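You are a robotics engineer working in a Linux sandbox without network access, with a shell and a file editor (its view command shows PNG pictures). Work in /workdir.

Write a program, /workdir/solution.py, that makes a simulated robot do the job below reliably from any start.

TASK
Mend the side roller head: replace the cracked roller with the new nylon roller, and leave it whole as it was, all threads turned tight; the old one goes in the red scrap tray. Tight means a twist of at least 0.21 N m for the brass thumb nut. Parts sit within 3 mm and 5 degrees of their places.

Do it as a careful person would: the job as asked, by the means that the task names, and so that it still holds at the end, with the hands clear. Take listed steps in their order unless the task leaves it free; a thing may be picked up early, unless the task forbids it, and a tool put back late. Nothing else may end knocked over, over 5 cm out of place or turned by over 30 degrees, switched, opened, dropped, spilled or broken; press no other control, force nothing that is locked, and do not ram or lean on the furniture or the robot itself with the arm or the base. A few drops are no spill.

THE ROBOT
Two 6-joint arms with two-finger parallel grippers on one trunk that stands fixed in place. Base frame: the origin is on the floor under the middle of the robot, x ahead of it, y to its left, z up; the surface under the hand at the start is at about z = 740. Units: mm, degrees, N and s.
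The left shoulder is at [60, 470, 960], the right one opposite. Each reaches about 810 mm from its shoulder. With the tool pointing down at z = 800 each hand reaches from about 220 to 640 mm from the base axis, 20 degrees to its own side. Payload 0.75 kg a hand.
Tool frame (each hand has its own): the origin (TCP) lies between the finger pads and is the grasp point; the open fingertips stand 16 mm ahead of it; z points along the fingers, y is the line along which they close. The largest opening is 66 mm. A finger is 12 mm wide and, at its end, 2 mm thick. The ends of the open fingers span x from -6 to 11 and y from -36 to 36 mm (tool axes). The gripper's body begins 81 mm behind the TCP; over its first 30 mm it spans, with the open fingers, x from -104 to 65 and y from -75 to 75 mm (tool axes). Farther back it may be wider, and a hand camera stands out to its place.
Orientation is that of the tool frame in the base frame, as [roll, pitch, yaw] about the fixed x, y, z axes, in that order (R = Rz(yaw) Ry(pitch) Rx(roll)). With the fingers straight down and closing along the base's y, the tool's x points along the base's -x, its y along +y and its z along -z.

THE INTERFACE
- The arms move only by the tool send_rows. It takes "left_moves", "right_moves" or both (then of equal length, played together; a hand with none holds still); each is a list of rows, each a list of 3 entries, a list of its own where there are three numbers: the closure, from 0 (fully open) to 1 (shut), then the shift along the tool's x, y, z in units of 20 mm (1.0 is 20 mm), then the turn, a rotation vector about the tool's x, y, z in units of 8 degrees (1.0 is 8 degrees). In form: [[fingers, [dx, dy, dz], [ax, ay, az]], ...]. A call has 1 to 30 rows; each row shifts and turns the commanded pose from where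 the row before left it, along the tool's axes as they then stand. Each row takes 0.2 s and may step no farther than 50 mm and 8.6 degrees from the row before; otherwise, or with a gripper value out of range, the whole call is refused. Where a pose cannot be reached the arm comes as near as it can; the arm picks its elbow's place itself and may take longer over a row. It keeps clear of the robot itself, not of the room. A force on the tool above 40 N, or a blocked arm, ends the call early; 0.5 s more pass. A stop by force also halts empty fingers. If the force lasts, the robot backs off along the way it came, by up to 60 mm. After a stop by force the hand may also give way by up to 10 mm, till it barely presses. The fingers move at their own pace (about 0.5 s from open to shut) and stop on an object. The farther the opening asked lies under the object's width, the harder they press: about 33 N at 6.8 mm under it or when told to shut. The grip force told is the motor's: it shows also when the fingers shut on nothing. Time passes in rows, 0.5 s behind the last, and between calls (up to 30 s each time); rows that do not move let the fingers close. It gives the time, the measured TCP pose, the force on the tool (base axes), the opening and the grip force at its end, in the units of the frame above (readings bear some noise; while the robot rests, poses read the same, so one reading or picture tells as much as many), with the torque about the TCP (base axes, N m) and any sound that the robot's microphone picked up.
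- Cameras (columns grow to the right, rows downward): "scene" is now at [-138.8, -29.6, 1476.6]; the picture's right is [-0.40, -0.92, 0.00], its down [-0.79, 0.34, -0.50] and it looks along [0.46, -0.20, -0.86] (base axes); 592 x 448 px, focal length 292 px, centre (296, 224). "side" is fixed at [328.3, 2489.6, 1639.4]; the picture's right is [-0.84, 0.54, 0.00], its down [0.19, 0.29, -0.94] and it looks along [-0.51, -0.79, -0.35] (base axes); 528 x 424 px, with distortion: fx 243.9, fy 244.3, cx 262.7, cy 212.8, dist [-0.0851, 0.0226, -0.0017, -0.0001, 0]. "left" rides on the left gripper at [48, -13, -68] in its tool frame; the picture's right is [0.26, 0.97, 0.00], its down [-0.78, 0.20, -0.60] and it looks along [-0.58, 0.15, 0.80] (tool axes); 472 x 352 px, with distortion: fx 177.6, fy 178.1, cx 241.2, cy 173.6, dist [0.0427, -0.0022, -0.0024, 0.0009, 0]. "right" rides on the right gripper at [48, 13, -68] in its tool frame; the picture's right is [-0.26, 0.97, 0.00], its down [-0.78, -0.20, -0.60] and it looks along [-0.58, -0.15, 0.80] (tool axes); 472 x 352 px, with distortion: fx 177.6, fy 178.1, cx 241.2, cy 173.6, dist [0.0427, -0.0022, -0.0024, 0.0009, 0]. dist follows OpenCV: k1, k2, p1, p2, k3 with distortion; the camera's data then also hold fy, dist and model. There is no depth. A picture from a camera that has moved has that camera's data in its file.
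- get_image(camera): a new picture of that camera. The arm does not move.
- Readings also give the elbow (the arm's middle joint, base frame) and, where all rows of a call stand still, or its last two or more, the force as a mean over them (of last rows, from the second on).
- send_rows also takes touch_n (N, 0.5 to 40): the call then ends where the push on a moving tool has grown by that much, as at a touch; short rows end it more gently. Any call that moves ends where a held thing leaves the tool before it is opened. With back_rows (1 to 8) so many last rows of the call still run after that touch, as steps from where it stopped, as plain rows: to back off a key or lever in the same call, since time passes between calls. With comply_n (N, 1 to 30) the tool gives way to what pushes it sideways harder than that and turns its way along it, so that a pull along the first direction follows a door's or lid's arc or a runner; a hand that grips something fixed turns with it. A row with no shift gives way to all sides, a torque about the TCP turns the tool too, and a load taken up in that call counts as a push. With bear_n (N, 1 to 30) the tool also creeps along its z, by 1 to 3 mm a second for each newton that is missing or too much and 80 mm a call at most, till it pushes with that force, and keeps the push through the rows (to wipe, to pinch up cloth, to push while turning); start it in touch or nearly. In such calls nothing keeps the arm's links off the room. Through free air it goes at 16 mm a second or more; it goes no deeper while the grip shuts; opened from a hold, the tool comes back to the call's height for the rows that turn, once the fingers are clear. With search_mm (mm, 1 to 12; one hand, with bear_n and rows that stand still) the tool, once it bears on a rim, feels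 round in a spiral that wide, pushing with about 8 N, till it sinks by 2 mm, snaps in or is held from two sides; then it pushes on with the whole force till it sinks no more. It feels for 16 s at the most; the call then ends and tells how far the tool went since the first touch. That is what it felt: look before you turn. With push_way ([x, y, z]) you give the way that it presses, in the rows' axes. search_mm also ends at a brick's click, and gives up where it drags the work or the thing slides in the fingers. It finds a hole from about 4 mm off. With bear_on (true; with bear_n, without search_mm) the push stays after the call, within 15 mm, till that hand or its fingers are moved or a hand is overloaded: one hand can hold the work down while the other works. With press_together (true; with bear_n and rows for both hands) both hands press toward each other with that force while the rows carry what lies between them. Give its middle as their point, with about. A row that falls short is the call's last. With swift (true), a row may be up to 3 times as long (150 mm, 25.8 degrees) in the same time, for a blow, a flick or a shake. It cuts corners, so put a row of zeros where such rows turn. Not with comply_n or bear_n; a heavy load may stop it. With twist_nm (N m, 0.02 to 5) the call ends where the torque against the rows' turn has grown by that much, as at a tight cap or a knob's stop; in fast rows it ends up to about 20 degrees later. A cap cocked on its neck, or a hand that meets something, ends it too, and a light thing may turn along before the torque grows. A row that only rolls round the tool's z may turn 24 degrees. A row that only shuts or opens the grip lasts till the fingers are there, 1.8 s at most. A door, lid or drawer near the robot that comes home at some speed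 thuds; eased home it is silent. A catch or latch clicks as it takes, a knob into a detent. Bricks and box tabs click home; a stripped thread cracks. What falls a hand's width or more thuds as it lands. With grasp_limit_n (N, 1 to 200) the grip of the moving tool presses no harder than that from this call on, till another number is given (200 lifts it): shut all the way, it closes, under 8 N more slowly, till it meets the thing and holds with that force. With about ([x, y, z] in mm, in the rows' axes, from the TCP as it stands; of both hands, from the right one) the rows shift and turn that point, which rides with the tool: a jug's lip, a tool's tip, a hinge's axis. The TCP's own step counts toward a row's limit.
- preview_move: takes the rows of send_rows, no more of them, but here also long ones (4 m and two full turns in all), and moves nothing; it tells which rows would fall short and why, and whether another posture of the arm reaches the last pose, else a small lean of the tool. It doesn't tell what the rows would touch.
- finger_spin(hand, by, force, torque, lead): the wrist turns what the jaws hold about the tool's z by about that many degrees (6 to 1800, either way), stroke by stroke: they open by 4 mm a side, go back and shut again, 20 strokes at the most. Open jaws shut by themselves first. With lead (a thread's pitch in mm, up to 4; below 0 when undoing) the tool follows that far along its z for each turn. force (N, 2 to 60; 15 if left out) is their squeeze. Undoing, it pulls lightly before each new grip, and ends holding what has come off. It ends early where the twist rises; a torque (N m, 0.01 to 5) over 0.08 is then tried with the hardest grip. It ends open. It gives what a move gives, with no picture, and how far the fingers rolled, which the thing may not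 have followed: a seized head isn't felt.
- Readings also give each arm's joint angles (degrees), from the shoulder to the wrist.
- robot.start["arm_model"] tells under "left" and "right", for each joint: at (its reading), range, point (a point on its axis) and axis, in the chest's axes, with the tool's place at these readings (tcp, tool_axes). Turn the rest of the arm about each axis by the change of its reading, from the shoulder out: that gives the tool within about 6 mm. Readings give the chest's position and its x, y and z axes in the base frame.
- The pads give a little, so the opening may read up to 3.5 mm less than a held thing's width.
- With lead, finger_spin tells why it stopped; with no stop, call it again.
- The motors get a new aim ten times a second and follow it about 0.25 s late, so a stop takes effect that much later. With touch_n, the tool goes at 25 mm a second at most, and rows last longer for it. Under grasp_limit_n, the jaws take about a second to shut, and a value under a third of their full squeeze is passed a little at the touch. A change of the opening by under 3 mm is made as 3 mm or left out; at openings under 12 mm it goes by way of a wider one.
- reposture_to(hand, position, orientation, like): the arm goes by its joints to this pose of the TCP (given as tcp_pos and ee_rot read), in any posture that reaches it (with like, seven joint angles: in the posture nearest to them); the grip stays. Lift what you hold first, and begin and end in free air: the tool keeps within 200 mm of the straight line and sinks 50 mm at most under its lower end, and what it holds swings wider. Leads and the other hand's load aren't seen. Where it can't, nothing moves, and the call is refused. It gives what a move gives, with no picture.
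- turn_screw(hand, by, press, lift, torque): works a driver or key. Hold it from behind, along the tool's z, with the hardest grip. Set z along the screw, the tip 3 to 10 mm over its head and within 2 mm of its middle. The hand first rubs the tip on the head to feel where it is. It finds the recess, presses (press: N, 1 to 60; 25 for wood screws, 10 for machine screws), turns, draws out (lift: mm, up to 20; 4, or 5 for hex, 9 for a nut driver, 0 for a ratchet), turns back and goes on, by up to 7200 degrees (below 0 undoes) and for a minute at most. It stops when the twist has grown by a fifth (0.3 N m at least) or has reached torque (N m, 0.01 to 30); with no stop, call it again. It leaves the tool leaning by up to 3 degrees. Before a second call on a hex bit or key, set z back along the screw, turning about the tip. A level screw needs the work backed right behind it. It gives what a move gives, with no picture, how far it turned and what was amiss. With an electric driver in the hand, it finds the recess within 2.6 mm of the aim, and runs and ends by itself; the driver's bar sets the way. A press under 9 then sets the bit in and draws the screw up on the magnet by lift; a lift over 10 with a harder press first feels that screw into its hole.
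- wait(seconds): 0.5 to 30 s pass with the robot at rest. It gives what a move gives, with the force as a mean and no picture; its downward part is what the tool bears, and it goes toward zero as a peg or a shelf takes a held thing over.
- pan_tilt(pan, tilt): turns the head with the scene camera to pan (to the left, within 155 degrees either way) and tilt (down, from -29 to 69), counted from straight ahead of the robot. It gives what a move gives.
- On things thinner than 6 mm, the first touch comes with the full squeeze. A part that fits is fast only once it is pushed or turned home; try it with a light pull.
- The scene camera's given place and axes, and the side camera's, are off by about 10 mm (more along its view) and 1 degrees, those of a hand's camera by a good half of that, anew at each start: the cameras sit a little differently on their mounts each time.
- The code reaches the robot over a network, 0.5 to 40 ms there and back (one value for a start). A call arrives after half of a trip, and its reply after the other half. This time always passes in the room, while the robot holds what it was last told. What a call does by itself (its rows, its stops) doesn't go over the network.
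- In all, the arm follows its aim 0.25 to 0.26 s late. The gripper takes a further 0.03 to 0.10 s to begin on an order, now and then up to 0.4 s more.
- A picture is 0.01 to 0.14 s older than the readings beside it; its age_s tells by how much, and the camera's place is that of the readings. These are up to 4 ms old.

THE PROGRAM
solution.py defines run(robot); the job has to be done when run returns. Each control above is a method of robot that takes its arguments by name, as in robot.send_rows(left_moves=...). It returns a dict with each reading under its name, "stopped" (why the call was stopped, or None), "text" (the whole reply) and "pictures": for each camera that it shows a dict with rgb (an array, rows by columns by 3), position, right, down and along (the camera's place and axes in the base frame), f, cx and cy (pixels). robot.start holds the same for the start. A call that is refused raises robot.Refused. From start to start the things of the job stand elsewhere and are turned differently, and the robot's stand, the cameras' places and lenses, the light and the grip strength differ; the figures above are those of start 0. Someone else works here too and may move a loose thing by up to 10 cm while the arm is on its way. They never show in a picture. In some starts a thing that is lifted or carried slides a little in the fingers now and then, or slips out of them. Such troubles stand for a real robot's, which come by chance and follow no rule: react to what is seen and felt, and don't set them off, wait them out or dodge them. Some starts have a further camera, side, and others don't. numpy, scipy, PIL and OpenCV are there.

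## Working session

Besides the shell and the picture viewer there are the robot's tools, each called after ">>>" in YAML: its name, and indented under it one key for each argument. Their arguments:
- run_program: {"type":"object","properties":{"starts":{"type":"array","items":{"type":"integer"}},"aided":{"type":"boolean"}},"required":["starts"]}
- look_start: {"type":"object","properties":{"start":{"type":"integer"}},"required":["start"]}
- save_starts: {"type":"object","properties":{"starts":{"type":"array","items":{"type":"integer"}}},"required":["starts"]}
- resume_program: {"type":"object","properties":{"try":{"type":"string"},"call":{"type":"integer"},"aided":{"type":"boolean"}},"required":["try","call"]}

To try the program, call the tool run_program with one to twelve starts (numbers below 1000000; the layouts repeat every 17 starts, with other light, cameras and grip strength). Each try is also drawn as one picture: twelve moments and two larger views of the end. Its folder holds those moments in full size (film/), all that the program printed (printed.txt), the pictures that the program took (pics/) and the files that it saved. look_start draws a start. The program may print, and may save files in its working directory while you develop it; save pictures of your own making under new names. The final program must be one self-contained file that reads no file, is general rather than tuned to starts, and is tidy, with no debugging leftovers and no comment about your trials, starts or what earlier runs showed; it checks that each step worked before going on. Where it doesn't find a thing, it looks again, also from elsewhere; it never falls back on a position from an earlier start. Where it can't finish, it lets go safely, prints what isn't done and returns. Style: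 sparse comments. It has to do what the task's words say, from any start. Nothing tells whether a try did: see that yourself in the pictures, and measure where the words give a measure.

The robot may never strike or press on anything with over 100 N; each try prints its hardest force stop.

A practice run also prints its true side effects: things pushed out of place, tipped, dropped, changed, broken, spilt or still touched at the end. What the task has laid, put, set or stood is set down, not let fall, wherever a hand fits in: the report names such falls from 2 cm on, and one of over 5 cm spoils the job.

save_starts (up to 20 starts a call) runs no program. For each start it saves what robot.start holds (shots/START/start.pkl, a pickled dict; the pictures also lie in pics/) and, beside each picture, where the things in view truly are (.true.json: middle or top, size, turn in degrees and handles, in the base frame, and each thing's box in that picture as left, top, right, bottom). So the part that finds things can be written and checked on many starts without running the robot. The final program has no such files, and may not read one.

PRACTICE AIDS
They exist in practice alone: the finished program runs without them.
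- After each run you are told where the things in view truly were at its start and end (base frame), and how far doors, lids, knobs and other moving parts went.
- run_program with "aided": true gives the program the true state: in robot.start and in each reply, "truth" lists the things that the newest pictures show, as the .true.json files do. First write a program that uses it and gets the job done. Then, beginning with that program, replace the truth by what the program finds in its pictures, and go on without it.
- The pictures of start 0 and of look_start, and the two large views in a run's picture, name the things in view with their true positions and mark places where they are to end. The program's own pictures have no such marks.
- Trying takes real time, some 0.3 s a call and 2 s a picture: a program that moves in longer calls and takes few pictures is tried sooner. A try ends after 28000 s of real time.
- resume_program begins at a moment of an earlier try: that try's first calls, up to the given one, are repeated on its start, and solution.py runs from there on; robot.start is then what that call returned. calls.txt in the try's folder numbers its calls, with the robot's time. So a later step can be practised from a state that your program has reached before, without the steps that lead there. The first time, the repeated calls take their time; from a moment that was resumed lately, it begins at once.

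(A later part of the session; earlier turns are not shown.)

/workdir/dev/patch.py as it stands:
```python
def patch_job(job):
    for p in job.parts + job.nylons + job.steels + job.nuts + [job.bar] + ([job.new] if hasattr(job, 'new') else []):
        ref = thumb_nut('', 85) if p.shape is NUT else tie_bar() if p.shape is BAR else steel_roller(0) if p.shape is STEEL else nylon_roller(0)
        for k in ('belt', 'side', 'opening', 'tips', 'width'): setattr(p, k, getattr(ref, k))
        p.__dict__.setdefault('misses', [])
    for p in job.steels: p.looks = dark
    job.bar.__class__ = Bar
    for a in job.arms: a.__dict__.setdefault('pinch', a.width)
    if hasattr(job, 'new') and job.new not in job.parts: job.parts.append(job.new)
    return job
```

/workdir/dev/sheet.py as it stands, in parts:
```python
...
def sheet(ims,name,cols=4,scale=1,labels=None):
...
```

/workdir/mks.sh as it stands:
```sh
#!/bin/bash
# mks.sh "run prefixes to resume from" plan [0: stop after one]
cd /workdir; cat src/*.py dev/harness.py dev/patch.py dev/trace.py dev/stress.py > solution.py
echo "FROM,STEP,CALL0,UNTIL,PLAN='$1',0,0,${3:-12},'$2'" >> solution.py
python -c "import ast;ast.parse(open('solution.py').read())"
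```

>>> run_program:
  starts: [126,127,128,129,130,131,132,133,134,135,136,137]

```text
start 126: the program ran to its end; ended at 965 s after 470 calls; force stops 0; side effects: none; picture: runs/059_start126/film.png
truly, at the start (base frame, mm): nylon roller middle [500.0, 15.0, 784.0], turned -90.0 degrees; steel roller middle [500.0, 15.0, 818.0], turned -90.0 degrees; nylon roller middle [378.0, 53.0, 760.0], turned 25.0 degrees; steel roller middle [500.0, -70.0, 818.0], turned -90.0 degrees; nylon roller middle [500.0, -155.0, 784.0], turned -90.0 degrees; steel roller middle [500.0, -155.0, 818.0], turned -90.0 degrees; tie bar middle [500.0, -70.0, 839.0], turned -90.0 degrees; brass thumb nut middle [500.0, 15.0, 853.0], turned -90.0 degrees; brass thumb nut middle [500.0, -155.0, 853.0], turned -90.0 degrees; cracked roller middle [500.0, -70.0, 784.0], turned -90.0 degrees; former scrap top [515.0, -345.0, 744.0], turned -90.0 degrees; red scrap tray middle [515.0, -345.0, 755.0], turned -90.0 degrees
truly, at the end (base frame, mm): nylon roller middle [500.0, 15.0, 784.0], turned -90.0 degrees; steel roller middle [500.0, 15.0, 818.0], turned -90.0 degrees; nylon roller middle [500.0, -70.0, 784.0], turned 8.0 degrees; steel roller middle [500.0, -70.0, 818.0], turned -93.0 degrees; nylon roller middle [500.0, -155.0, 784.0], turned -90.0 degrees; steel roller middle [500.0, -155.0, 818.0], turned -90.0 degrees; tie bar middle [500.0, -70.0, 839.0], turned -90.0 degrees; brass thumb nut middle [500.0, 15.0, 853.0], turned 19.0 degrees; brass thumb nut middle [500.0, -155.0, 853.0], turned -153.0 degrees; cracked roller middle [515.0, -347.0, 764.0], turned -118.0 degrees; former scrap top [515.0, -345.0, 744.0], turned -90.0 degrees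; red scrap tray middle [515.0, -345.0, 755.0], turned -90.0 degrees; float ball middle [623.0, 408.0, 769.0], turned 90.0 degrees
The roller is replaced and the head is whole again.

start 127: the program ran to its end; ended at 683 s after 380 calls; force stops 0; side effects: none; picture: runs/059_start127/film.png
truly, at the start (base frame, mm): nylon roller middle [450.0, 65.0, 784.0], turned -90.0 degrees; steel roller middle [450.0, 65.0, 818.0], turned -90.0 degrees; nylon roller middle [304.0, -39.0, 760.0], turned 97.0 degrees; nylon roller middle [450.0, -105.0, 784.0], turned -90.0 degrees; steel roller middle [450.0, -105.0, 818.0], turned -90.0 degrees; tie bar middle [450.0, -20.0, 839.0], turned -90.0 degrees; brass thumb nut middle [450.0, 65.0, 853.0], turned -90.0 degrees; brass thumb nut middle [450.0, -105.0, 853.0], turned -90.0 degrees; cracked roller middle [450.0, -20.0, 784.0], turned -90.0 degrees; former scrap top [465.0, -295.0, 744.0], turned -90.0 degrees; red scrap tray middle [465.0, -295.0, 755.0], turned -90.0 degrees; hose spigot middle [433.0, 386.0, 765.0], turned -90.0 degrees; black thumb nut middle [510.0, 386.0, 756.0], turned 90.0 degrees
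truly, at the end (base frame, mm): nylon roller middle [450.0, 65.0, 784.0], turned -90.0 degrees; steel roller middle [450.0, 65.0, 818.0], turned -90.0 degrees; nylon roller middle [450.0, -20.0, 784.0], turned 87.0 degrees; steel roller middle [450.0, -20.0, 818.0], turned -86.0 degrees; nylon roller middle [450.0, -105.0, 784.0], turned -90.0 degrees; steel roller middle [450.0, -105.0, 818.0], turned -90.0 degrees; tie bar middle [450.0, -19.0, 839.0], turned -90.0 degrees; brass thumb nut middle [450.0, 65.0, 853.0], turned 108.0 degrees; brass thumb nut middle [450.0, -105.0, 853.0], turned 137.0 degrees; cracked roller middle [464.0, -294.0, 764.0], turned -114.0 degrees; former scrap top [465.0, -295.0, 744.0], turned -90.0 degrees; hose spigot middle [433.0, 386.0, 765.0], turned -90.0 degrees; drain plug middle [443.0, 458.0, 765.0], turned -90.0 degrees; red scrap tray middle [465.0, -295.0, 755.0], turned -90.0 degrees; black thumb nut middle [510.0, 386.0, 756.0], turned 90.0 degrees; black thumb nut middle [510.0, 458.0, 756.0], turned 90.0 degrees
The roller is replaced and the head is whole again.

start 128: the program ran to its end; ended at 748 s after 422 calls; force stops 0; side effects: none; picture: runs/059_start128/film.png
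truly, at the start (base frame, mm): nylon roller middle [450.0, 65.0, 784.0], turned -90.0 degrees; steel roller middle [450.0, 65.0, 818.0], turned -90.0 degrees; nylon roller middle [483.0, 229.0, 760.0], turned -70.0 degrees; steel roller middle [450.0, -20.0, 818.0], turned -90.0 degrees; nylon roller middle [450.0, -105.0, 784.0], turned -90.0 degrees; steel roller middle [450.0, -105.0, 818.0], turned -90.0 degrees; tie bar middle [450.0, -20.0, 839.0], turned -90.0 degrees; brass thumb nut middle [450.0, 65.0, 853.0], turned -90.0 degrees; brass thumb nut middle [450.0, -105.0, 853.0], turned -90.0 degrees; cracked roller middle [450.0, -20.0, 784.0], turned -90.0 degrees; former scrap top [465.0, -295.0, 744.0], turned -90.0 degrees; red scrap tray middle [465.0, -295.0, 755.0], turned -90.0 degrees; hose spigot middle [433.0, 386.0, 765.0], turned -90.0 degrees; roller leaflet middle [663.0, 23.0, 873.0], turned -86.0 degrees
truly, at the end (base frame, mm): nylon roller middle [450.0, 65.0, 784.0], turned -90.0 degrees; steel roller middle [450.0, 65.0, 818.0], turned -90.0 degrees; nylon roller middle [450.0, -20.0, 784.0], turned -116.0 degrees; steel roller middle [450.0, -20.0, 818.0], turned -113.0 degrees; nylon roller middle [450.0, -105.0, 784.0], turned -90.0 degrees; steel roller middle [450.0, -105.0, 818.0], turned -90.0 degrees; tie bar middle [451.0, -19.0, 839.0], turned -90.0 degrees; brass thumb nut middle [450.0, 65.0, 853.0], turned 77.0 degrees; brass thumb nut middle [450.0, -105.0, 853.0], turned 81.0 degrees; cracked roller middle [470.0, -294.0, 764.0], turned -109.0 degrees; former scrap top [465.0, -295.0, 744.0], turned -90.0 degrees; hose spigot middle [433.0, 386.0, 765.0], turned -90.0 degrees; red scrap tray middle [465.0, -295.0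, 755.0], turned -90.0 degrees; vent cap middle [573.0, 386.0, 757.0], turned 90.0 degrees; float ball middle [573.0, 458.0, 769.0], turned 90.0 degrees
The roller is replaced and the head is whole again.

start 129: the program ran to its end; ended at 736 s after 414 calls; force stops 0; side effects: none; picture: runs/059_start129/film.png
truly, at the start (base frame, mm): nylon roller middle [450.0, 15.0, 784.0], turned -90.0 degrees; steel roller middle [450.0, 15.0, 818.0], turned -90.0 degrees; nylon roller middle [303.0, 232.0, 760.0], turned 49.0 degrees; steel roller middle [450.0, -70.0, 818.0], turned -90.0 degrees; nylon roller middle [450.0, -155.0, 784.0], turned -90.0 degrees; steel roller middle [450.0, -155.0, 818.0], turned -90.0 degrees; tie bar middle [450.0, -70.0, 839.0], turned -90.0 degrees; brass thumb nut middle [450.0, 15.0, 853.0], turned -90.0 degrees; brass thumb nut middle [450.0, -155.0, 853.0], turned -90.0 degrees; cracked roller middle [450.0, -70.0, 784.0], turned -90.0 degrees; former scrap top [465.0, -345.0, 744.0], turned -90.0 degrees; hose spigot middle [433.0, 336.0, 765.0], turned -90.0 degrees; black thumb nut middle [510.0, 336.0, 756.0], turned 90.0 degrees; red scrap tray middle [465.0, -345.0, 755.0], turned -90.0 degrees; roller leaflet middle [706.0, -86.0, 873.0], turned -71.0 degrees; vent cap middle [573.0, 336.0, 757.0], turned 90.0 degrees
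truly, at the end (base frame, mm): nylon roller middle [450.0, 15.0, 784.0], turned -90.0 degrees; steel roller middle [450.0, 15.0, 818.0], turned -90.0 degrees; nylon roller middle [450.0, -70.0, 784.0], turned 12.0 degrees; steel roller middle [450.0, -70.0, 818.0], turned -62.0 degrees; nylon roller middle [450.0, -155.0, 784.0], turned -90.0 degrees; steel roller middle [450.0, -155.0, 818.0], turned -90.0 degrees; tie bar middle [451.0, -69.0, 839.0], turned -90.0 degrees; brass thumb nut middle [450.0, 15.0, 853.0], turned 150.0 degrees; brass thumb nut middle [450.0, -155.0, 853.0], turned -174.0 degrees; cracked roller middle [467.0, -346.0, 764.0], turned -119.0 degrees; former scrap top [465.0, -345.0, 744.0], turned -90.0 degrees; hose spigot middle [433.0, 336.0, 765.0], turned -90.0 degrees; drain plug middle [442.0, 408.0, 765.0], turned -90.0 degrees; red scrap tray middle [465.0, -345.0, 755.0], turned -90.0 degrees; black thumb nut middle [510.0, 336.0, 756.0], turned 90.0 degrees; black thumb nut middle [510.0, 408.0, 756.0], turned 90.0 degrees
The roller is replaced and the head is whole again.

start 130: the program ran to its end; ended at 681 s after 378 calls; force stops 0; side effects: none; picture: runs/059_start130/film.png
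truly, at the start (base frame, mm): nylon roller middle [450.0, 65.0, 784.0], turned -90.0 degrees; steel roller middle [450.0, 65.0, 818.0], turned -90.0 degrees; nylon roller middle [350.0, 74.0, 760.0], turned 55.0 degrees; steel roller middle [450.0, -20.0, 818.0], turned -90.0 degrees; nylon roller middle [450.0, -105.0, 784.0], turned -90.0 degrees; steel roller middle [450.0, -105.0, 818.0], turned -90.0 degrees; tie bar middle [450.0, -20.0, 839.0], turned -90.0 degrees; brass thumb nut middle [450.0, 65.0, 853.0], turned -90.0 degrees; brass thumb nut middle [450.0, -105.0, 853.0], turned -90.0 degrees; cracked roller middle [450.0, -20.0, 784.0], turned -90.0 degrees; former scrap top [465.0, -295.0, 744.0], turned -90.0 degrees; red scrap tray middle [465.0, -295.0, 755.0], turned -90.0 degrees
truly, at the end (base frame, mm): nylon roller middle [450.0, 65.0, 784.0], turned -90.0 degrees; steel roller middle [450.0, 65.0, 818.0], turned -90.0 degrees; nylon roller middle [450.0, -20.0, 784.0], turned 40.0 degrees; steel roller middle [450.0, -20.0, 818.0], turned -58.0 degrees; nylon roller middle [450.0, -105.0, 784.0], turned -90.0 degrees; steel roller middle [450.0, -105.0, 818.0], turned -90.0 degrees; tie bar middle [451.0, -19.0, 839.0], turned -90.0 degrees; brass thumb nut middle [450.0, 65.0, 853.0], turned 115.0 degrees; brass thumb nut middle [450.0, -105.0, 853.0], turned 167.0 degrees; cracked roller middle [466.0, -294.0, 764.0], turned -115.0 degrees; former scrap top [465.0, -295.0, 744.0], turned -90.0 degrees; red scrap tray middle [465.0, -295.0, 755.0], turned -90.0 degrees; black thumb nut middle [510.0, 386.0, 756.0], turned 90.0 degrees; vent cap middle [573.0, 386.0, 757.0], turned 90.0 degrees
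The roller is replaced and the head is whole again.

start 131: the program ran to its end; ended at 701 s after 390 calls; force stops 0; side effects: none; picture: runs/059_start131/film.png
truly, at the start (base frame, mm): nylon roller middle [450.0, 15.0, 784.0], turned -90.0 degrees; steel roller middle [450.0, 15.0, 818.0], turned -90.0 degrees; nylon roller middle [338.0, 94.0, 760.0], turned -35.0 degrees; steel roller middle [450.0, -70.0, 818.0], turned -90.0 degrees; nylon roller middle [450.0, -155.0, 784.0], turned -90.0 degrees; steel roller middle [450.0, -155.0, 818.0], turned -90.0 degrees; tie bar middle [450.0, -70.0, 839.0], turned -90.0 degrees; brass thumb nut middle [450.0, 15.0, 853.0], turned -90.0 degrees; brass thumb nut middle [450.0, -155.0, 853.0], turned -90.0 degrees; cracked roller middle [450.0, -70.0, 784.0], turned -90.0 degrees; former scrap top [465.0, -345.0, 744.0], turned -90.0 degrees; red scrap tray middle [465.0, -345.0, 755.0], turned -90.0 degrees; hose spigot middle [433.0, 336.0, 765.0], turned -90.0 degrees
truly, at the end (base frame, mm): nylon roller middle [450.0, 15.0, 784.0], turned -90.0 degrees; steel roller middle [450.0, 15.0, 818.0], turned -90.0 degrees; nylon roller middle [450.0, -70.0, 784.0], turned -54.0 degrees; steel roller middle [450.0, -70.0, 818.0], turned -64.0 degrees; nylon roller middle [450.0, -155.0, 784.0], turned -90.0 degrees; steel roller middle [450.0, -155.0, 818.0], turned -90.0 degrees; tie bar middle [450.0, -69.0, 839.0], turned -90.0 degrees; brass thumb nut middle [450.0, 15.0, 853.0], turned 139.0 degrees; brass thumb nut middle [450.0, -155.0, 853.0], turned -172.0 degrees; cracked roller middle [466.0, -344.0, 764.0], turned -119.0 degrees; former scrap top [465.0, -345.0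, 744.0], turned -90.0 degrees; hose spigot middle [433.0, 336.0, 765.0], turned -90.0 degrees; drain plug middle [442.0, 408.0, 765.0], turned -90.0 degrees; red scrap tray middle [465.0, -345.0, 755.0], turned -90.0 degrees; black thumb nut middle [510.0, 336.0, 756.0], turned 90.0 degrees; black thumb nut middle [510.0, 408.0, 756.0], turned 90.0 degrees
The roller is replaced and the head is whole again.

start 132: the program ran to its end; ended at 804 s after 430 calls; force stops 0; side effects: none; picture: runs/059_start132/film.png
truly, at the start (base frame, mm): nylon roller middle [450.0, 15.0, 784.0], turned -90.0 degrees; steel roller middle [450.0, 15.0, 818.0], turned -90.0 degrees; nylon roller middle [400.0, 114.0, 760.0], turned 136.0 degrees; steel roller middle [450.0, -70.0, 818.0], turned -90.0 degrees; nylon roller middle [450.0, -155.0, 784.0], turned -90.0 degrees; steel roller middle [450.0, -155.0, 818.0], turned -90.0 degrees; tie bar middle [450.0, -70.0, 839.0], turned -90.0 degrees; brass thumb nut middle [450.0, 15.0, 853.0], turned -90.0 degrees; brass thumb nut middle [450.0, -155.0, 853.0], turned -90.0 degrees; cracked roller middle [450.0, -70.0, 784.0], turned -90.0 degrees; former scrap top [465.0, -345.0, 744.0], turned -90.0 degrees; hose spigot middle [433.0, 336.0, 765.0], turned -90.0 degrees; red scrap tray middle [465.0, -345.0, 755.0], turned -90.0 degrees; drain plug middle [443.0, 408.0, 765.0], turned -90.0 degrees
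truly, at the end (base frame, mm): nylon roller middle [450.0, 15.0, 784.0], turned -90.0 degrees; steel roller middle [450.0, 15.0, 818.0], turned -90.0 degrees; nylon roller middle [450.0, -70.0, 784.0], turned 89.0 degrees; steel roller middle [450.0, -70.0, 818.0], turned -63.0 degrees; nylon roller middle [450.0, -155.0, 784.0], turned -90.0 degrees; steel roller middle [450.0, -155.0, 818.0], turned -90.0 degrees; tie bar middle [450.0, -69.0, 839.0], turned -90.0 degrees; brass thumb nut middle [450.0, 15.0, 853.0], turned 139.0 degrees; cracked roller middle [467.0, -345.0, 764.0], turned -119.0 degrees; former scrap top [465.0, -345.0, 744.0], turned -90.0 degrees; hose spigot middle [433.0, 336.0, 765.0], turned -90.0 degrees; red scrap tray middle [465.0, -345.0, 755.0], turned -90.0 degrees
The roller is replaced and the head is whole again.

start 133: the program ran to its end; ended at 1001 s after 482 calls; force stops 0; side effects: none; picture: runs/059_start133/film.png
truly, at the start (base frame, mm): nylon roller middle [450.0, 15.0, 784.0], turned -90.0 degrees; steel roller middle [450.0, 15.0, 818.0], turned -90.0 degrees; nylon roller middle [333.0, 153.0, 760.0], turned -20.0 degrees; steel roller middle [450.0, -70.0, 818.0], turned -90.0 degrees; nylon roller middle [450.0, -155.0, 784.0], turned -90.0 degrees; steel roller middle [450.0, -155.0, 818.0], turned -90.0 degrees; tie bar middle [450.0, -70.0, 839.0], turned -90.0 degrees; brass thumb nut middle [450.0, 15.0, 853.0], turned -90.0 degrees; brass thumb nut middle [450.0, -155.0, 853.0], turned -90.0 degrees; cracked roller middle [450.0, -70.0, 784.0], turned -90.0 degrees; former scrap top [465.0, -345.0, 744.0], turned -90.0 degrees; red scrap tray middle [465.0, -345.0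, 755.0], turned -90.0 degrees; hose spigot middle [433.0, 336.0, 765.0], turned -90.0 degrees; black thumb nut middle [510.0, 336.0, 756.0], turned 90.0 degrees; drain plug middle [443.0, 408.0, 765.0], turned -90.0 degrees
truly, at the end (base frame, mm): nylon roller middle [450.0, 15.0, 784.0], turned -90.0 degrees; steel roller middle [450.0, 15.0, 818.0], turned -90.0 degrees; nylon roller middle [450.0, -70.0, 784.0], turned -66.0 degrees; steel roller middle [450.0, -70.0, 818.0], turned -59.0 degrees; nylon roller middle [450.0, -155.0, 784.0], turned -90.0 degrees; steel roller middle [450.0, -155.0, 818.0], turned -90.0 degrees; tie bar middle [450.0, -70.0, 839.0], turned -90.0 degrees; brass thumb nut middle [450.0, 15.0, 853.0], turned 49.0 degrees; brass thumb nut middle [450.0, -155.0, 853.0], turned 120.0 degrees; cracked roller middle [467.0, -344.0, 764.0], turned -119.0 degrees; former scrap top [465.0, -345.0, 744.0], turned -90.0 degrees; hose spigot middle [433.0, 336.0, 765.0], turned -90.0 degrees; red scrap tray middle [465.0, -345.0, 755.0], turned -90.0 degrees; float ball middle [573.0, 408.0, 769.0], turned 90.0 degrees
The roller is replaced and the head is whole again.

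start 134: the program ran to its end; ended at 767 s after 414 calls; force stops 0; side effects: none; picture: runs/059_start134/film.png
truly, at the start (base frame, mm): nylon roller middle [450.0, 15.0, 784.0], turned -90.0 degrees; steel roller middle [450.0, 15.0, 818.0], turned -90.0 degrees; nylon roller middle [466.0, 149.0, 760.0], turned 89.0 degrees; steel roller middle [450.0, -70.0, 818.0], turned -90.0 degrees; nylon roller middle [450.0, -155.0, 784.0], turned -90.0 degrees; steel roller middle [450.0, -155.0, 818.0], turned -90.0 degrees; tie bar middle [450.0, -70.0, 839.0], turned -90.0 degrees; brass thumb nut middle [450.0, 15.0, 853.0], turned -90.0 degrees; brass thumb nut middle [450.0, -155.0, 853.0], turned -90.0 degrees; cracked roller middle [450.0, -70.0, 784.0], turned -90.0 degrees; former scrap top [465.0, -345.0, 744.0], turned -90.0 degrees; hose spigot middle [433.0, 336.0, 765.0], turned -90.0 degrees; red scrap tray middle [465.0, -345.0, 755.0], turned -90.0 degrees
truly, at the end (base frame, mm): nylon roller middle [450.0, 15.0, 784.0], turned -90.0 degrees; steel roller middle [450.0, 15.0, 818.0], turned -90.0 degrees; nylon roller middle [450.0, -70.0, 784.0], turned 53.0 degrees; steel roller middle [450.0, -70.0, 818.0], turned -90.0 degrees; nylon roller middle [450.0, -155.0, 784.0], turned -90.0 degrees; steel roller middle [450.0, -155.0, 818.0], turned -90.0 degrees; tie bar middle [449.0, -69.0, 839.0], turned -90.0 degrees; brass thumb nut middle [450.0, 15.0, 853.0], turned 138.0 degrees; brass thumb nut middle [450.0, -155.0, 853.0], turned -149.0 degrees; cracked roller middle [464.0, -345.0, 764.0], turned -118.0 degrees; former scrap top [465.0, -345.0, 744.0], turned -90.0 degrees; hose spigot middle [433.0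, 336.0, 765.0], turned -90.0 degrees; drain plug middle [443.0, 408.0, 765.0], turned -90.0 degrees; red scrap tray middle [465.0, -345.0, 755.0], turned -90.0 degrees
The roller is replaced and the head is whole again.

start 135: the program ran to its end; ended at 1016 s after 487 calls; force stops 0; side effects: none; picture: runs/059_start135/film.png
truly, at the start (base frame, mm): nylon roller middle [500.0, 15.0, 784.0], turned -90.0 degrees; steel roller middle [500.0, 15.0, 818.0], turned -90.0 degrees; nylon roller middle [541.0, 160.0, 760.0], turned 70.0 degrees; steel roller middle [500.0, -70.0, 818.0], turned -90.0 degrees; nylon roller middle [500.0, -155.0, 784.0], turned -90.0 degrees; steel roller middle [500.0, -155.0, 818.0], turned -90.0 degrees; tie bar middle [500.0, -70.0, 839.0], turned -90.0 degrees; brass thumb nut middle [500.0, 15.0, 853.0], turned -90.0 degrees; cracked roller middle [500.0, -70.0, 784.0], turned -90.0 degrees; former scrap top [515.0, -345.0, 744.0], turned -90.0 degrees; red scrap tray middle [515.0, -345.0, 755.0], turned -90.0 degrees; hose spigot middle [483.0, 336.0, 765.0], turned -90.0 degrees; roller leaflet middle [719.0, 5.0, 873.0], turned -92.0 degrees
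truly, at the end (base frame, mm): nylon roller middle [500.0, 15.0, 784.0], turned -90.0 degrees; steel roller middle [500.0, 15.0, 818.0], turned -90.0 degrees; nylon roller middle [500.0, -70.0, 784.0], turned 29.0 degrees; steel roller middle [500.0, -70.0, 818.0], turned -92.0 degrees; nylon roller middle [500.0, -155.0, 784.0], turned -90.0 degrees; steel roller middle [500.0, -155.0, 818.0], turned -90.0 degrees; tie bar middle [501.0, -69.0, 839.0], turned -90.0 degrees; brass thumb nut middle [500.0, 15.0, 853.0], turned -8.0 degrees; brass thumb nut middle [500.0, -155.0, 853.0], turned -148.0 degrees; cracked roller middle [517.0, -346.0, 764.0], turned -118.0 degrees; former scrap top [515.0, -345.0, 744.0], turned -90.0 degrees; hose spigot middle [483.0, 336.0, 765.0], turned -90.0 degrees; red scrap tray middle [515.0, -345.0, 755.0], turned -90.0 degrees
The roller is replaced and the head is whole again.

start 136: the program ran to its end; ended at 815 s after 435 calls; force stops 0; side effects: none; picture: runs/059_start136/film.png
truly, at the start (base frame, mm): nylon roller middle [450.0, 65.0, 784.0], turned -90.0 degrees; steel roller middle [450.0, 65.0, 818.0], turned -90.0 degrees; nylon roller middle [344.0, 52.0, 760.0], turned 110.0 degrees; steel roller middle [450.0, -20.0, 818.0], turned -90.0 degrees; nylon roller middle [450.0, -105.0, 784.0], turned -90.0 degrees; steel roller middle [450.0, -105.0, 818.0], turned -90.0 degrees; tie bar middle [450.0, -20.0, 839.0], turned -90.0 degrees; brass thumb nut middle [450.0, 65.0, 853.0], turned -90.0 degrees; brass thumb nut middle [450.0, -105.0, 853.0], turned -90.0 degrees; cracked roller middle [450.0, -20.0, 784.0], turned -90.0 degrees; former scrap top [465.0, -295.0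, 744.0], turned -90.0 degrees; hose spigot middle [433.0, 386.0, 765.0], turned -90.0 degrees; black thumb nut middle [510.0, 386.0, 756.0], turned 90.0 degrees; red scrap tray middle [465.0, -295.0, 755.0], turned -90.0 degrees
truly, at the end (base frame, mm): nylon roller middle [450.0, 65.0, 784.0], turned -90.0 degrees; steel roller middle [450.0, 65.0, 818.0], turned -90.0 degrees; nylon roller middle [450.0, -20.0, 784.0], turned 96.0 degrees; steel roller middle [450.0, -20.0, 818.0], turned -82.0 degrees; nylon roller middle [450.0, -105.0, 784.0], turned -90.0 degrees; steel roller middle [450.0, -105.0, 818.0], turned -90.0 degrees; tie bar middle [449.0, -21.0, 839.0], turned -90.0 degrees; brass thumb nut middle [450.0, 65.0, 853.0], turned 133.0 degrees; brass thumb nut middle [450.0, -105.0, 853.0], turned 138.0 degrees; cracked roller middle [467.0, -295.0, 764.0], turned -114.0 degrees; former scrap top [465.0, -295.0, 744.0], turned -90.0 degrees; hose spigot middle [433.0, 386.0, 765.0], turned -90.0 degrees; drain plug middle [443.0, 458.0, 765.0], turned -90.0 degrees; red scrap tray middle [465.0, -295.0, 755.0], turned -90.0 degrees; black thumb nut middle [510.0, 386.0, 756.0], turned 90.0 degrees; black thumb nut middle [510.0, 458.0, 756.0], turned 90.0 degrees
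The roller is replaced and the head is whole again.

start 137: the program ran to its end; ended at 733 s after 403 calls; force stops 0; side effects: none; picture: runs/059_start137/film.png
truly, at the start (base frame, mm): nylon roller middle [450.0, 15.0, 784.0], turned -90.0 degrees; steel roller middle [450.0, 15.0, 818.0], turned -90.0 degrees; nylon roller middle [576.0, 161.0, 760.0], turned 5.0 degrees; steel roller middle [450.0, -70.0, 818.0], turned -90.0 degrees; nylon roller middle [450.0, -155.0, 784.0], turned -90.0 degrees; steel roller middle [450.0, -155.0, 818.0], turned -90.0 degrees; tie bar middle [450.0, -70.0, 839.0], turned -90.0 degrees; brass thumb nut middle [450.0, 15.0, 853.0], turned -90.0 degrees; brass thumb nut middle [450.0, -155.0, 853.0], turned -90.0 degrees; cracked roller middle [450.0, -70.0, 784.0], turned -90.0 degrees; former scrap top [465.0, -345.0, 744.0], turned -90.0 degrees; red scrap tray middle [465.0, -345.0, 755.0], turned -90.0 degrees; hose spigot middle [433.0, 336.0, 765.0], turned -90.0 degrees; drain plug middle [443.0, 408.0, 765.0], turned -90.0 degrees
truly, at the end (base frame, mm): nylon roller middle [450.0, 15.0, 784.0], turned -90.0 degrees; steel roller middle [450.0, 15.0, 818.0], turned -90.0 degrees; nylon roller middle [450.0, -70.0, 784.0], turned -62.0 degrees; steel roller middle [450.0, -70.0, 818.0], turned -63.0 degrees; nylon roller middle [450.0, -155.0, 784.0], turned -90.0 degrees; steel roller middle [450.0, -155.0, 818.0], turned -90.0 degrees; tie bar middle [451.0, -69.0, 839.0], turned -90.0 degrees; brass thumb nut middle [450.0, 15.0, 853.0], turned 128.0 degrees; brass thumb nut middle [450.0, -155.0, 853.0], turned 162.0 degrees; cracked roller middle [465.0, -345.0,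 764.0], turned -119.0 degrees; former scrap top [465.0, -345.0, 744.0], turned -90.0 degrees; hose spigot middle [433.0, 336.0, 765.0], turned -90.0 degrees; red scrap tray middle [465.0, -345.0, 755.0], turned -90.0 degrees; float ball middle [573.0, 408.0, 769.0], turned 90.0 degrees
The roller is replaced and the head is whole again.
```

View /workdir/runs/059_start132/film.png

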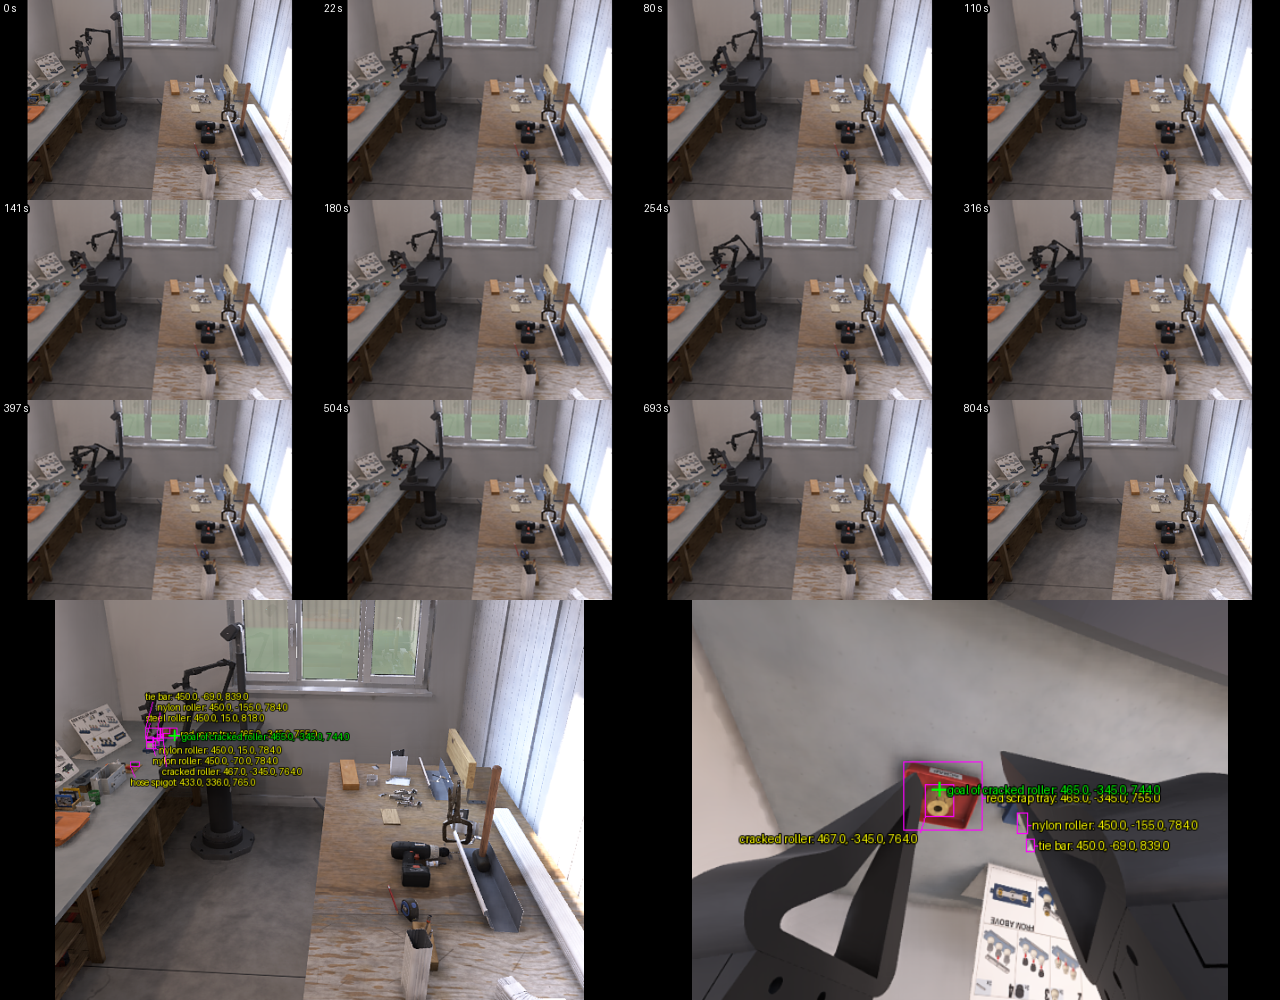

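```bash
cd /workdir; ls runs/059_start132/film runs/059_start132/pics | tail -12; awk '{$1="";$2="";$3=""; print}' runs/059_start*/calls.txt | sort | uniq -c | sort -rn | head; cat dev/ps.py
```

```text
415_left.json
415_left.png
417_left.json
417_left.png
420_left.json
420_left.png
434_left.json
434_left.png
436_left.json
436_left.png
473_left.json
473_left.png
   4257    send_rows
    848    get_image
import sys,glob,cv2,numpy as np,os
run=sys.argv[1]; a,b=int(sys.argv[2]),int(sys.argv[3]); cols=int(sys.argv[4]); sc=float(sys.argv[5])
fs=[f for f in sorted(glob.glob(f'runs/{run}/pics/*.png')) if a<=int(os.path.basename(f)[:3])<=b]
ims=[]
for f in fs:
    im=cv2.resize(cv2.imread(f),(int(472*sc),int(352*sc)),interpolation=cv2.INTER_AREA); cv2.putText(im,os.path.basename(f)[:5],(4,16),0,.55,(0,255,255),2); ims.append(im)
while len(ims)%cols: ims.append(ims[0]*0)
cv2.imwrite('tmp/sheet.png',np.vstack([np.hstack(ims[i:i+cols]) for i in range(0,len(ims),cols)])); print(len(fs))
```

```bash
cd /workdir && python - <<'EOF'
import glob,cv2,numpy as np,os
fs=sorted(glob.glob('runs/059_start132/pics/*.png'))
r=[f for f in fs if 'right' in f][-1]; l=[f for f in fs if 'left' in f][-1]; print(r,l)
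cv2.imwrite('tmp/sheet.png',np.hstack([cv2.resize(cv2.imread(f),None,fx=1.5,fy=1.5,interpolation=cv2.INTER_CUBIC) for f in (r,l)]))
EOF
```

```text
runs/059_start132/pics/404_right.png runs/059_start132/pics/473_left.png
```

View /workdir/tmp/sheet.png

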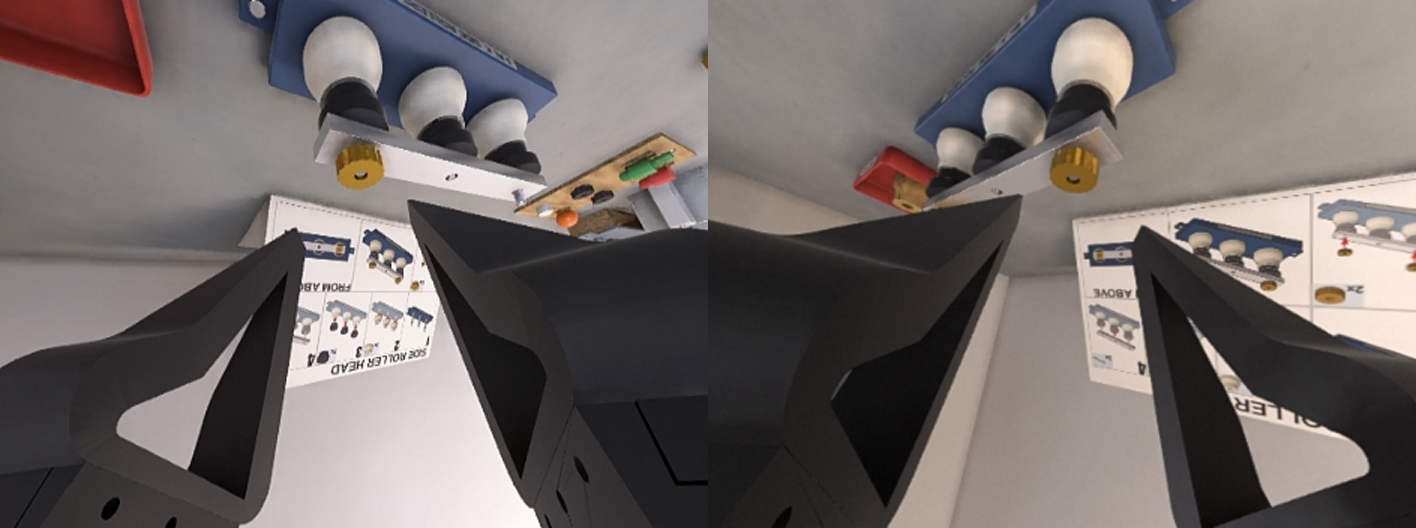

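```bash
cd /workdir && ./mks.sh "" "sbnrlbsrlb"
```

```text
(no output)
```

>>> run_program:
  starts: [68,69,70,73,75,80]
  aided: true

```text
start 68: the program ran to its end; ended at 3285 s after 1412 calls; force stops 0; side effects: former nut was dropped, not set down; former bar was dropped, not set down; former nut was dropped, not set down; picture: runs/060_start68/film.png
truly, at the start (base frame, mm): nylon roller middle [450.0, 65.0, 784.0], turned -90.0 degrees; steel roller middle [450.0, 65.0, 818.0], turned -90.0 degrees; nylon roller middle [344.0, 52.0, 760.0], turned 110.0 degrees; steel roller middle [450.0, -20.0, 818.0], turned -90.0 degrees; nylon roller middle [450.0, -105.0, 784.0], turned -90.0 degrees; steel roller middle [450.0, -105.0, 818.0], turned -90.0 degrees; tie bar middle [450.0, -20.0, 839.0], turned -90.0 degrees; brass thumb nut middle [450.0, 65.0, 853.0], turned -90.0 degrees; brass thumb nut middle [450.0, -105.0, 853.0], turned -90.0 degrees; cracked roller middle [450.0, -20.0, 784.0], turned -90.0 degrees; former scrap top [465.0, -295.0, 744.0], turned -90.0 degrees; red scrap tray middle [465.0, -295.0, 755.0], turned -90.0 degrees; hose spigot middle [433.0, 386.0, 765.0], turned -90.0 degrees; black thumb nut middle [510.0, 386.0, 756.0], turned 90.0 degrees
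truly, at the end (base frame, mm):

start 69: the program ran to its end; ended at 731 s after 378 calls; force stops 0; side effects: former nut is still touched; picture: runs/060_start69/film.png
truly, at the start (base frame, mm): nylon roller middle [450.0, 15.0, 784.0], turned -90.0 degrees; steel roller middle [450.0, 15.0, 818.0], turned -90.0 degrees; nylon roller middle [576.0, 161.0, 760.0], turned 5.0 degrees; steel roller middle [450.0, -70.0, 818.0], turned -90.0 degrees; nylon roller middle [450.0, -155.0, 784.0], turned -90.0 degrees; steel roller middle [450.0, -155.0, 818.0], turned -90.0 degrees; tie bar middle [450.0, -70.0, 839.0], turned -90.0 degrees; brass thumb nut middle [450.0, 15.0, 853.0], turned -90.0 degrees; brass thumb nut middle [450.0, -155.0, 853.0], turned -90.0 degrees; cracked roller middle [450.0, -70.0, 784.0], turned -90.0 degrees; former scrap top [465.0, -345.0, 744.0], turned -90.0 degrees; red scrap tray middle [465.0, -345.0, 755.0], turned -90.0 degrees; hose spigot middle [433.0, 336.0, 765.0], turned -90.0 degrees; black thumb nut middle [510.0, 336.0, 756.0], turned 90.0 degrees; drain plug middle [443.0, 408.0, 765.0], turned -90.0 degrees; vent cap middle [573.0, 336.0, 757.0], turned 90.0 degrees
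truly, at the end (base frame, mm): nylon roller middle [450.0, 15.0, 784.0], turned -90.0 degrees; steel roller middle [450.0, 15.0, 818.0], turned -90.0 degrees; nylon roller middle [311.0, 20.0, 760.0], turned 143.0 degrees; steel roller middle [271.0, -118.0, 754.0], turned 45.0 degrees; nylon roller middle [450.0, -155.0, 784.0], turned -90.0 degrees; steel roller middle [450.0, -155.0, 818.0], turned -90.0 degrees; brass thumb nut middle [358.0, 149.0, 748.0], turned 156.0 degrees; brass thumb nut middle [342.0, 210.0, 775.0], turned -68.0 degrees; cracked roller middle [450.0, -70.0, 784.0], turned -90.0 degrees; hose spigot middle [433.0, 336.0, 765.0], turned -90.0 degrees; black thumb nut middle [510.0, 336.0, 756.0], turned 90.0 degrees; drain plug middle [443.0, 408.0, 765.0], turned -90.0 degrees; black thumb nut middle [510.0, 408.0, 756.0], turned 90.0 degrees; vent cap middle [573.0, 336.0, 757.0], turned 90.0 degrees; float ball middle [573.0, 408.0, 769.0], turned 90.0 degrees

start 70: the program ran to its end; ended at 3089 s after 1122 calls; force stops 0; side effects: former lip is still touched; picture: runs/060_start70/film.png
truly, at the start (base frame, mm): nylon roller middle [500.0, -35.0, 784.0], turned -90.0 degrees; steel roller middle [500.0, -35.0, 818.0], turned -90.0 degrees; nylon roller middle [403.0, 45.0, 760.0], turned -115.0 degrees; nylon roller middle [500.0, -205.0, 784.0], turned -90.0 degrees; steel roller middle [500.0, -205.0, 818.0], turned -90.0 degrees; tie bar middle [500.0, -120.0, 839.0], turned -90.0 degrees; brass thumb nut middle [500.0, -35.0, 853.0], turned -90.0 degrees; brass thumb nut middle [500.0, -205.0, 853.0], turned -90.0 degrees; cracked roller middle [500.0, -120.0, 784.0], turned -90.0 degrees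; former scrap top [515.0, -395.0, 744.0], turned -90.0 degrees; hose spigot middle [483.0, 286.0, 765.0], turned -90.0 degrees; red scrap tray middle [515.0, -395.0, 755.0], turned -90.0 degrees; black thumb nut middle [560.0, 286.0, 756.0], turned 90.0 degrees; roller leaflet middle [722.0, -66.0, 873.0], turned -94.0 degrees; drain plug middle [493.0, 358.0, 765.0], turned -90.0 degrees
truly, at the end (base frame, mm): nylon roller middle [500.0, -35.0, 784.0], turned -90.0 degrees; steel roller middle [500.0, -35.0, 818.0], turned -90.0 degrees; nylon roller middle [366.0, 41.0, 760.0], turned -113.0 degrees; nylon roller middle [500.0, -205.0, 784.0], turned -90.0 degrees; steel roller middle [500.0, -205.0, 818.0], turned -90.0 degrees; tie bar middle [449.0, -127.0, 754.0], turned -91.0 degrees; brass thumb nut middle [390.0, -196.0, 748.0], turned -172.0 degrees; brass thumb nut middle [319.0, -218.0, 748.0], turned -6.0 degrees; cracked roller middle [500.0, -120.0, 784.0], turned -90.0 degrees; former scrap top [515.0, -395.0, 744.0], turned -90.0 degrees; red scrap tray middle [515.0, -395.0, 755.0], turned -90.0 degrees; roller leaflet middle [722.0, -66.0, 873.0], turned -94.0 degrees; drain plug middle [493.0, 358.0, 765.0], turned -90.0 degrees; hose spigot middle [483.0, 286.0, 765.0], turned -90.0 degrees; black thumb nut middle [560.0, 358.0, 756.0], turned 90.0 degrees; black thumb nut middle [560.0, 286.0, 756.0], turned 90.0 degrees

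start 73: the program ran to its end; ended at 1796 s after 640 calls; force stops 0; side effects: none; picture: runs/060_start73/film.png
truly, at the start (base frame, mm): nylon roller middle [450.0, -85.0, 784.0], turned -90.0 degrees; steel roller middle [450.0, -85.0, 818.0], turned -90.0 degrees; nylon roller middle [338.0, 68.0, 760.0], turned -166.0 degrees; steel roller middle [450.0, -170.0, 818.0], turned -90.0 degrees; nylon roller middle [450.0, -255.0, 784.0], turned -90.0 degrees; steel roller middle [450.0, -255.0, 818.0], turned -90.0 degrees; tie bar middle [450.0, -170.0, 839.0], turned -90.0 degrees; brass thumb nut middle [450.0, -85.0, 853.0], turned -90.0 degrees; brass thumb nut middle [450.0, -255.0, 853.0], turned -90.0 degrees; cracked roller middle [450.0, -170.0, 784.0], turned -90.0 degrees; former scrap top [465.0, -445.0, 744.0], turned -90.0 degrees; hose spigot middle [433.0, 236.0, 765.0], turned -90.0 degrees; red scrap tray middle [465.0, -445.0, 755.0], turned -90.0 degrees; black thumb nut middle [510.0, 236.0, 756.0], turned 90.0 degrees; drain plug middle [443.0, 308.0, 765.0], turned -90.0 degrees
truly, at the end (base frame, mm): nylon roller middle [450.0, -85.0, 784.0], turned -90.0 degrees; steel roller middle [450.0, -85.0, 818.0], turned -90.0 degrees; nylon roller middle [395.0, 76.0, 760.0], turned -173.0 degrees; steel roller middle [293.0, -4.0, 754.0], turned -144.0 degrees; nylon roller middle [450.0, -255.0, 784.0], turned -90.0 degrees; steel roller middle [450.0, -255.0, 818.0], turned -90.0 degrees; tie bar middle [320.0, -164.0, 746.0], turned -102.0 degrees; brass thumb nut middle [313.0, 117.0, 748.0], turned -146.0 degrees; cracked roller middle [450.0, -170.0, 784.0], turned -85.0 degrees; former scrap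 top [465.0, -445.0, 744.0], turned -90.0 degrees; drain plug middle [443.0, 308.0, 765.0], turned -90.0 degrees; hose spigot middle [433.0, 236.0, 765.0], turned -90.0 degrees; red scrap tray middle [465.0, -445.0, 755.0], turned -90.0 degrees; black thumb nut middle [510.0, 308.0, 756.0], turned 90.0 degrees; black thumb nut middle [510.0, 236.0, 756.0], turned 90.0 degrees; float ball middle [573.0, 308.0, 769.0], turned 90.0 degrees

start 75: the program ran to its end; ended at 1144 s after 572 calls; force stops 0; side effects: none; picture: runs/060_start75/film.png
truly, at the start (base frame, mm): nylon roller middle [500.0, 15.0, 784.0], turned -90.0 degrees; steel roller middle [500.0, 15.0, 818.0], turned -90.0 degrees; nylon roller middle [378.0, 53.0, 760.0], turned 25.0 degrees; steel roller middle [500.0, -70.0, 818.0], turned -90.0 degrees; nylon roller middle [500.0, -155.0, 784.0], turned -90.0 degrees; tie bar middle [500.0, -70.0, 839.0], turned -90.0 degrees; brass thumb nut middle [500.0, 15.0, 853.0], turned -90.0 degrees; cracked roller middle [500.0, -70.0, 784.0], turned -90.0 degrees; former scrap top [515.0, -345.0, 744.0], turned -90.0 degrees; red scrap tray middle [515.0, -345.0, 755.0], turned -90.0 degrees
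truly, at the end (base frame, mm): nylon roller middle [500.0, 15.0, 784.0], turned -90.0 degrees; steel roller middle [500.0, 15.0, 818.0], turned -90.0 degrees; nylon roller middle [262.0, 0.0, 760.0], turned 31.0 degrees; steel roller middle [300.0, -172.0, 754.0], turned -135.0 degrees; nylon roller middle [500.0, -155.0, 784.0], turned -90.0 degrees; steel roller middle [500.0, -155.0, 818.0], turned -89.0 degrees; tie bar middle [362.0, -352.0, 746.0], turned -88.0 degrees; brass thumb nut middle [546.0, 121.0, 748.0], turned 6.0 degrees; cracked roller middle [375.0, -90.0, 760.0], turned -83.0 degrees; former scrap top [515.0, -345.0, 744.0], turned -90.0 degrees; red scrap tray middle [515.0, -345.0, 755.0], turned -90.0 degrees

start 80: the program ran to its end; ended at 1093 s after 371 calls; force stops 0; side effects: former bar is still touched; picture: runs/060_start80/film.png
truly, at the start (base frame, mm): nylon roller middle [450.0, 15.0, 784.0], turned -90.0 degrees; steel roller middle [450.0, 15.0, 818.0], turned -90.0 degrees; nylon roller middle [338.0, 94.0, 760.0], turned -35.0 degrees; steel roller middle [450.0, -70.0, 818.0], turned -90.0 degrees; nylon roller middle [450.0, -155.0, 784.0], turned -90.0 degrees; steel roller middle [450.0, -155.0, 818.0], turned -90.0 degrees; tie bar middle [450.0, -70.0, 839.0], turned -90.0 degrees; brass thumb nut middle [450.0, 15.0, 853.0], turned -90.0 degrees; brass thumb nut middle [450.0, -155.0, 853.0], turned -90.0 degrees; cracked roller middle [450.0, -70.0, 784.0], turned -90.0 degrees; former scrap top [465.0, -345.0, 744.0], turned -90.0 degrees; hose spigot middle [433.0, 336.0, 765.0], turned -90.0 degrees; red scrap tray middle [465.0, -345.0, 755.0], turned -90.0 degrees
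truly, at the end (base frame, mm): nylon roller middle [450.0, 15.0, 784.0], turned -90.0 degrees; nylon roller middle [338.0, 94.0, 760.0], turned -35.0 degrees; steel roller middle [250.0, 90.0, 754.0], turned 113.0 degrees; nylon roller middle [450.0, -155.0, 784.0], turned -90.0 degrees; steel roller middle [450.0, -155.0, 818.0], turned -90.0 degrees; tie bar middle [364.0, -136.0, 761.0], turned -76.0 degrees; brass thumb nut middle [340.0, 190.0, 748.0], turned 161.0 degrees; brass thumb nut middle [329.0, -185.0, 748.0], turned -160.0 degrees; cracked roller middle [450.0, -70.0, 784.0], turned -90.0 degrees; former scrap top [465.0, -345.0, 744.0], turned -90.0 degrees; red scrap tray middle [465.0, -345.0, 755.0], turned -90.0 degrees; roller leaflet middle [713.0, -37.0, 873.0], turned -72.0 degrees
```

```bash
cd /workdir && cat src/*.py > solution.py; for r in runs/060_*; do echo "## $r"; grep -E "DROPPED|RESULT|Error|ALL DONE" $r/out.txt | sed -E 's/ t=[0-9]+ r=[0-9]+//; s/ +/ /g' | awk '/DROPPED/{d=$0; next} {print d " => " $0; d=""}' | sed -E 's/DROPPED //; s/ tilt \[[^]]*\]//; s/RESULT //' | cut -c1-190; done
```

```text
## runs/060_start68
[158] steel roller from [-102.2 -35.1 97.5] => [188] ok steel roller 31
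[199] tie bar from [-45.1 -20.4 134.1] => [804] LOST tie bar 606 the tie bar does not come to stand within reach
[824] new nylon roller from [-67.9 6.9 134. ] => [851] ok new nylon roller 28
[862] right thumb nut from [-44.5 -98.1 134.1] => [986] ok right thumb nut 125
[998] left thumb nut from [-49.9 138.5 134.2] => [1218] LOST left thumb nut 221 the left thumb nut lies where no hand can take it
[1234] steel roller from [-52.2 -33.2 134.1] => [1355] ok steel roller 122
[1366] right thumb nut from [-94.3 -25.7 110.7] => [1412] ok right thumb nut 47
 => [1412] ALL DONE
## runs/060_start69
[169] steel roller from [-141. -39.1 50.8] => [211] ok steel roller 43
[222] tie bar from [-113.8 -161.8 50.9] => [244] ok tie bar 23
[255] new nylon roller from [-63.7 66.7 134. ] => [310] ok new nylon roller 56
[321] right thumb nut from [-110.5 -109.8 60. ] => [374] LOST right thumb nut 54 the right arm does not reach [-112. 274. 26.]
## runs/060_start70
[187] steel roller from [-121. -40.1 68.2] => [193] ok steel roller 7
[204] tie bar from [-111.9 -277.4 50.4] => [210] ok tie bar 7
[221] new nylon roller from [-97.9 148. 66.9] => [231] ok new nylon roller 11
[242] right thumb nut from [-75.2 -92.2 134.2] => [304] ok right thumb nut 63
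[315] left thumb nut from [-100.7 -95.4 67.3] => [376] ok left thumb nut 62
[387] tie bar from [-119.1 -200.1 50.8] => [478] ok tie bar 92
[489] steel roller from [-94.6 -29.6 113. ] => [922] LOST steel roller 434 the steel roller is not to be seen
[937] right thumb nut from [-98.8 -93. 94.9] => [979] ok right thumb nut 43
[990] left thumb nut from [-107.8 -118.7 43. ] => [1045] ok left thumb nut 56
[1056] tie bar from [-84.8 -0.1 121. ] => [1118] LOST tie bar 63 the tie bar lies where no hand can take it
 => [1122] ALL DONE
## runs/060_start73
[151] steel roller from [-97.3 14.1 101.2] => [201] ok steel roller 51
[229] tie bar from [-137.1 -70.2 50.8] => [252] ok tie bar 24
[263] new nylon roller from [-79.2 161.1 113.3] => [273] ok new nylon roller 11
[284] right thumb nut from [-54.2 -79.7 134.2] => [335] ok right thumb nut 52
[346] left thumb nut from [-35.4 8.3 134.3] => [560] LOST left thumb nut 215 the left thumb nut does not come to stand within reach
[575] tie bar from [-112.6 2. 56.9] => [581] ok tie bar 7
[592] steel roller from [-154.9 155.6 34.4] => [602] ok steel roller 11
[613] right thumb nut from [-144.4 289.9 50.6] => [623] ok right thumb nut 11
[634] tie bar from [-116.4 -1.5 58.5] => [640] ok tie bar 7
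 => [640] ALL DONE
## runs/060_start75
[194] steel roller from [-71.7 -28.7 134.2] => [247] ok steel roller 54
[258] tie bar from [-112.7 -20.1 58.9] => [280] ok tie bar 23
[291] new nylon roller from [-31.4 23.7 134. ] => [317] ok new nylon roller 27
[328] right thumb nut from [ -79. -111.2 134.3] => [354] ok right thumb nut 27
[366] left thumb nut from [-45.7 132.7 149. ] => [376] ok left thumb nut 11
[388] tie bar from [-114.1 -278.6 50.7] => [394] ok tie bar 7
[405] steel roller from [-144.5 -84.8 66. ] => [431] ok steel roller 27
[446] right thumb nut from [ -28.6 -108.1 134.1] => [536] ok right thumb nut 91
[548] left thumb nut from [ 40.6 202.8 33.8] => [554] ok left thumb nut 7
[566] tie bar from [-143.4 -284.8 44.8] => [572] ok tie bar 7
 => [572] ALL DONE
## runs/060_start80
[160] steel roller from [-51.8 -14.6 134.1] => [340] ok steel roller 181
[351] tie bar from [-113.6 -69.5 58.8] => [370] LOST tie bar 20 there is no room on the bench for the tie bar
```

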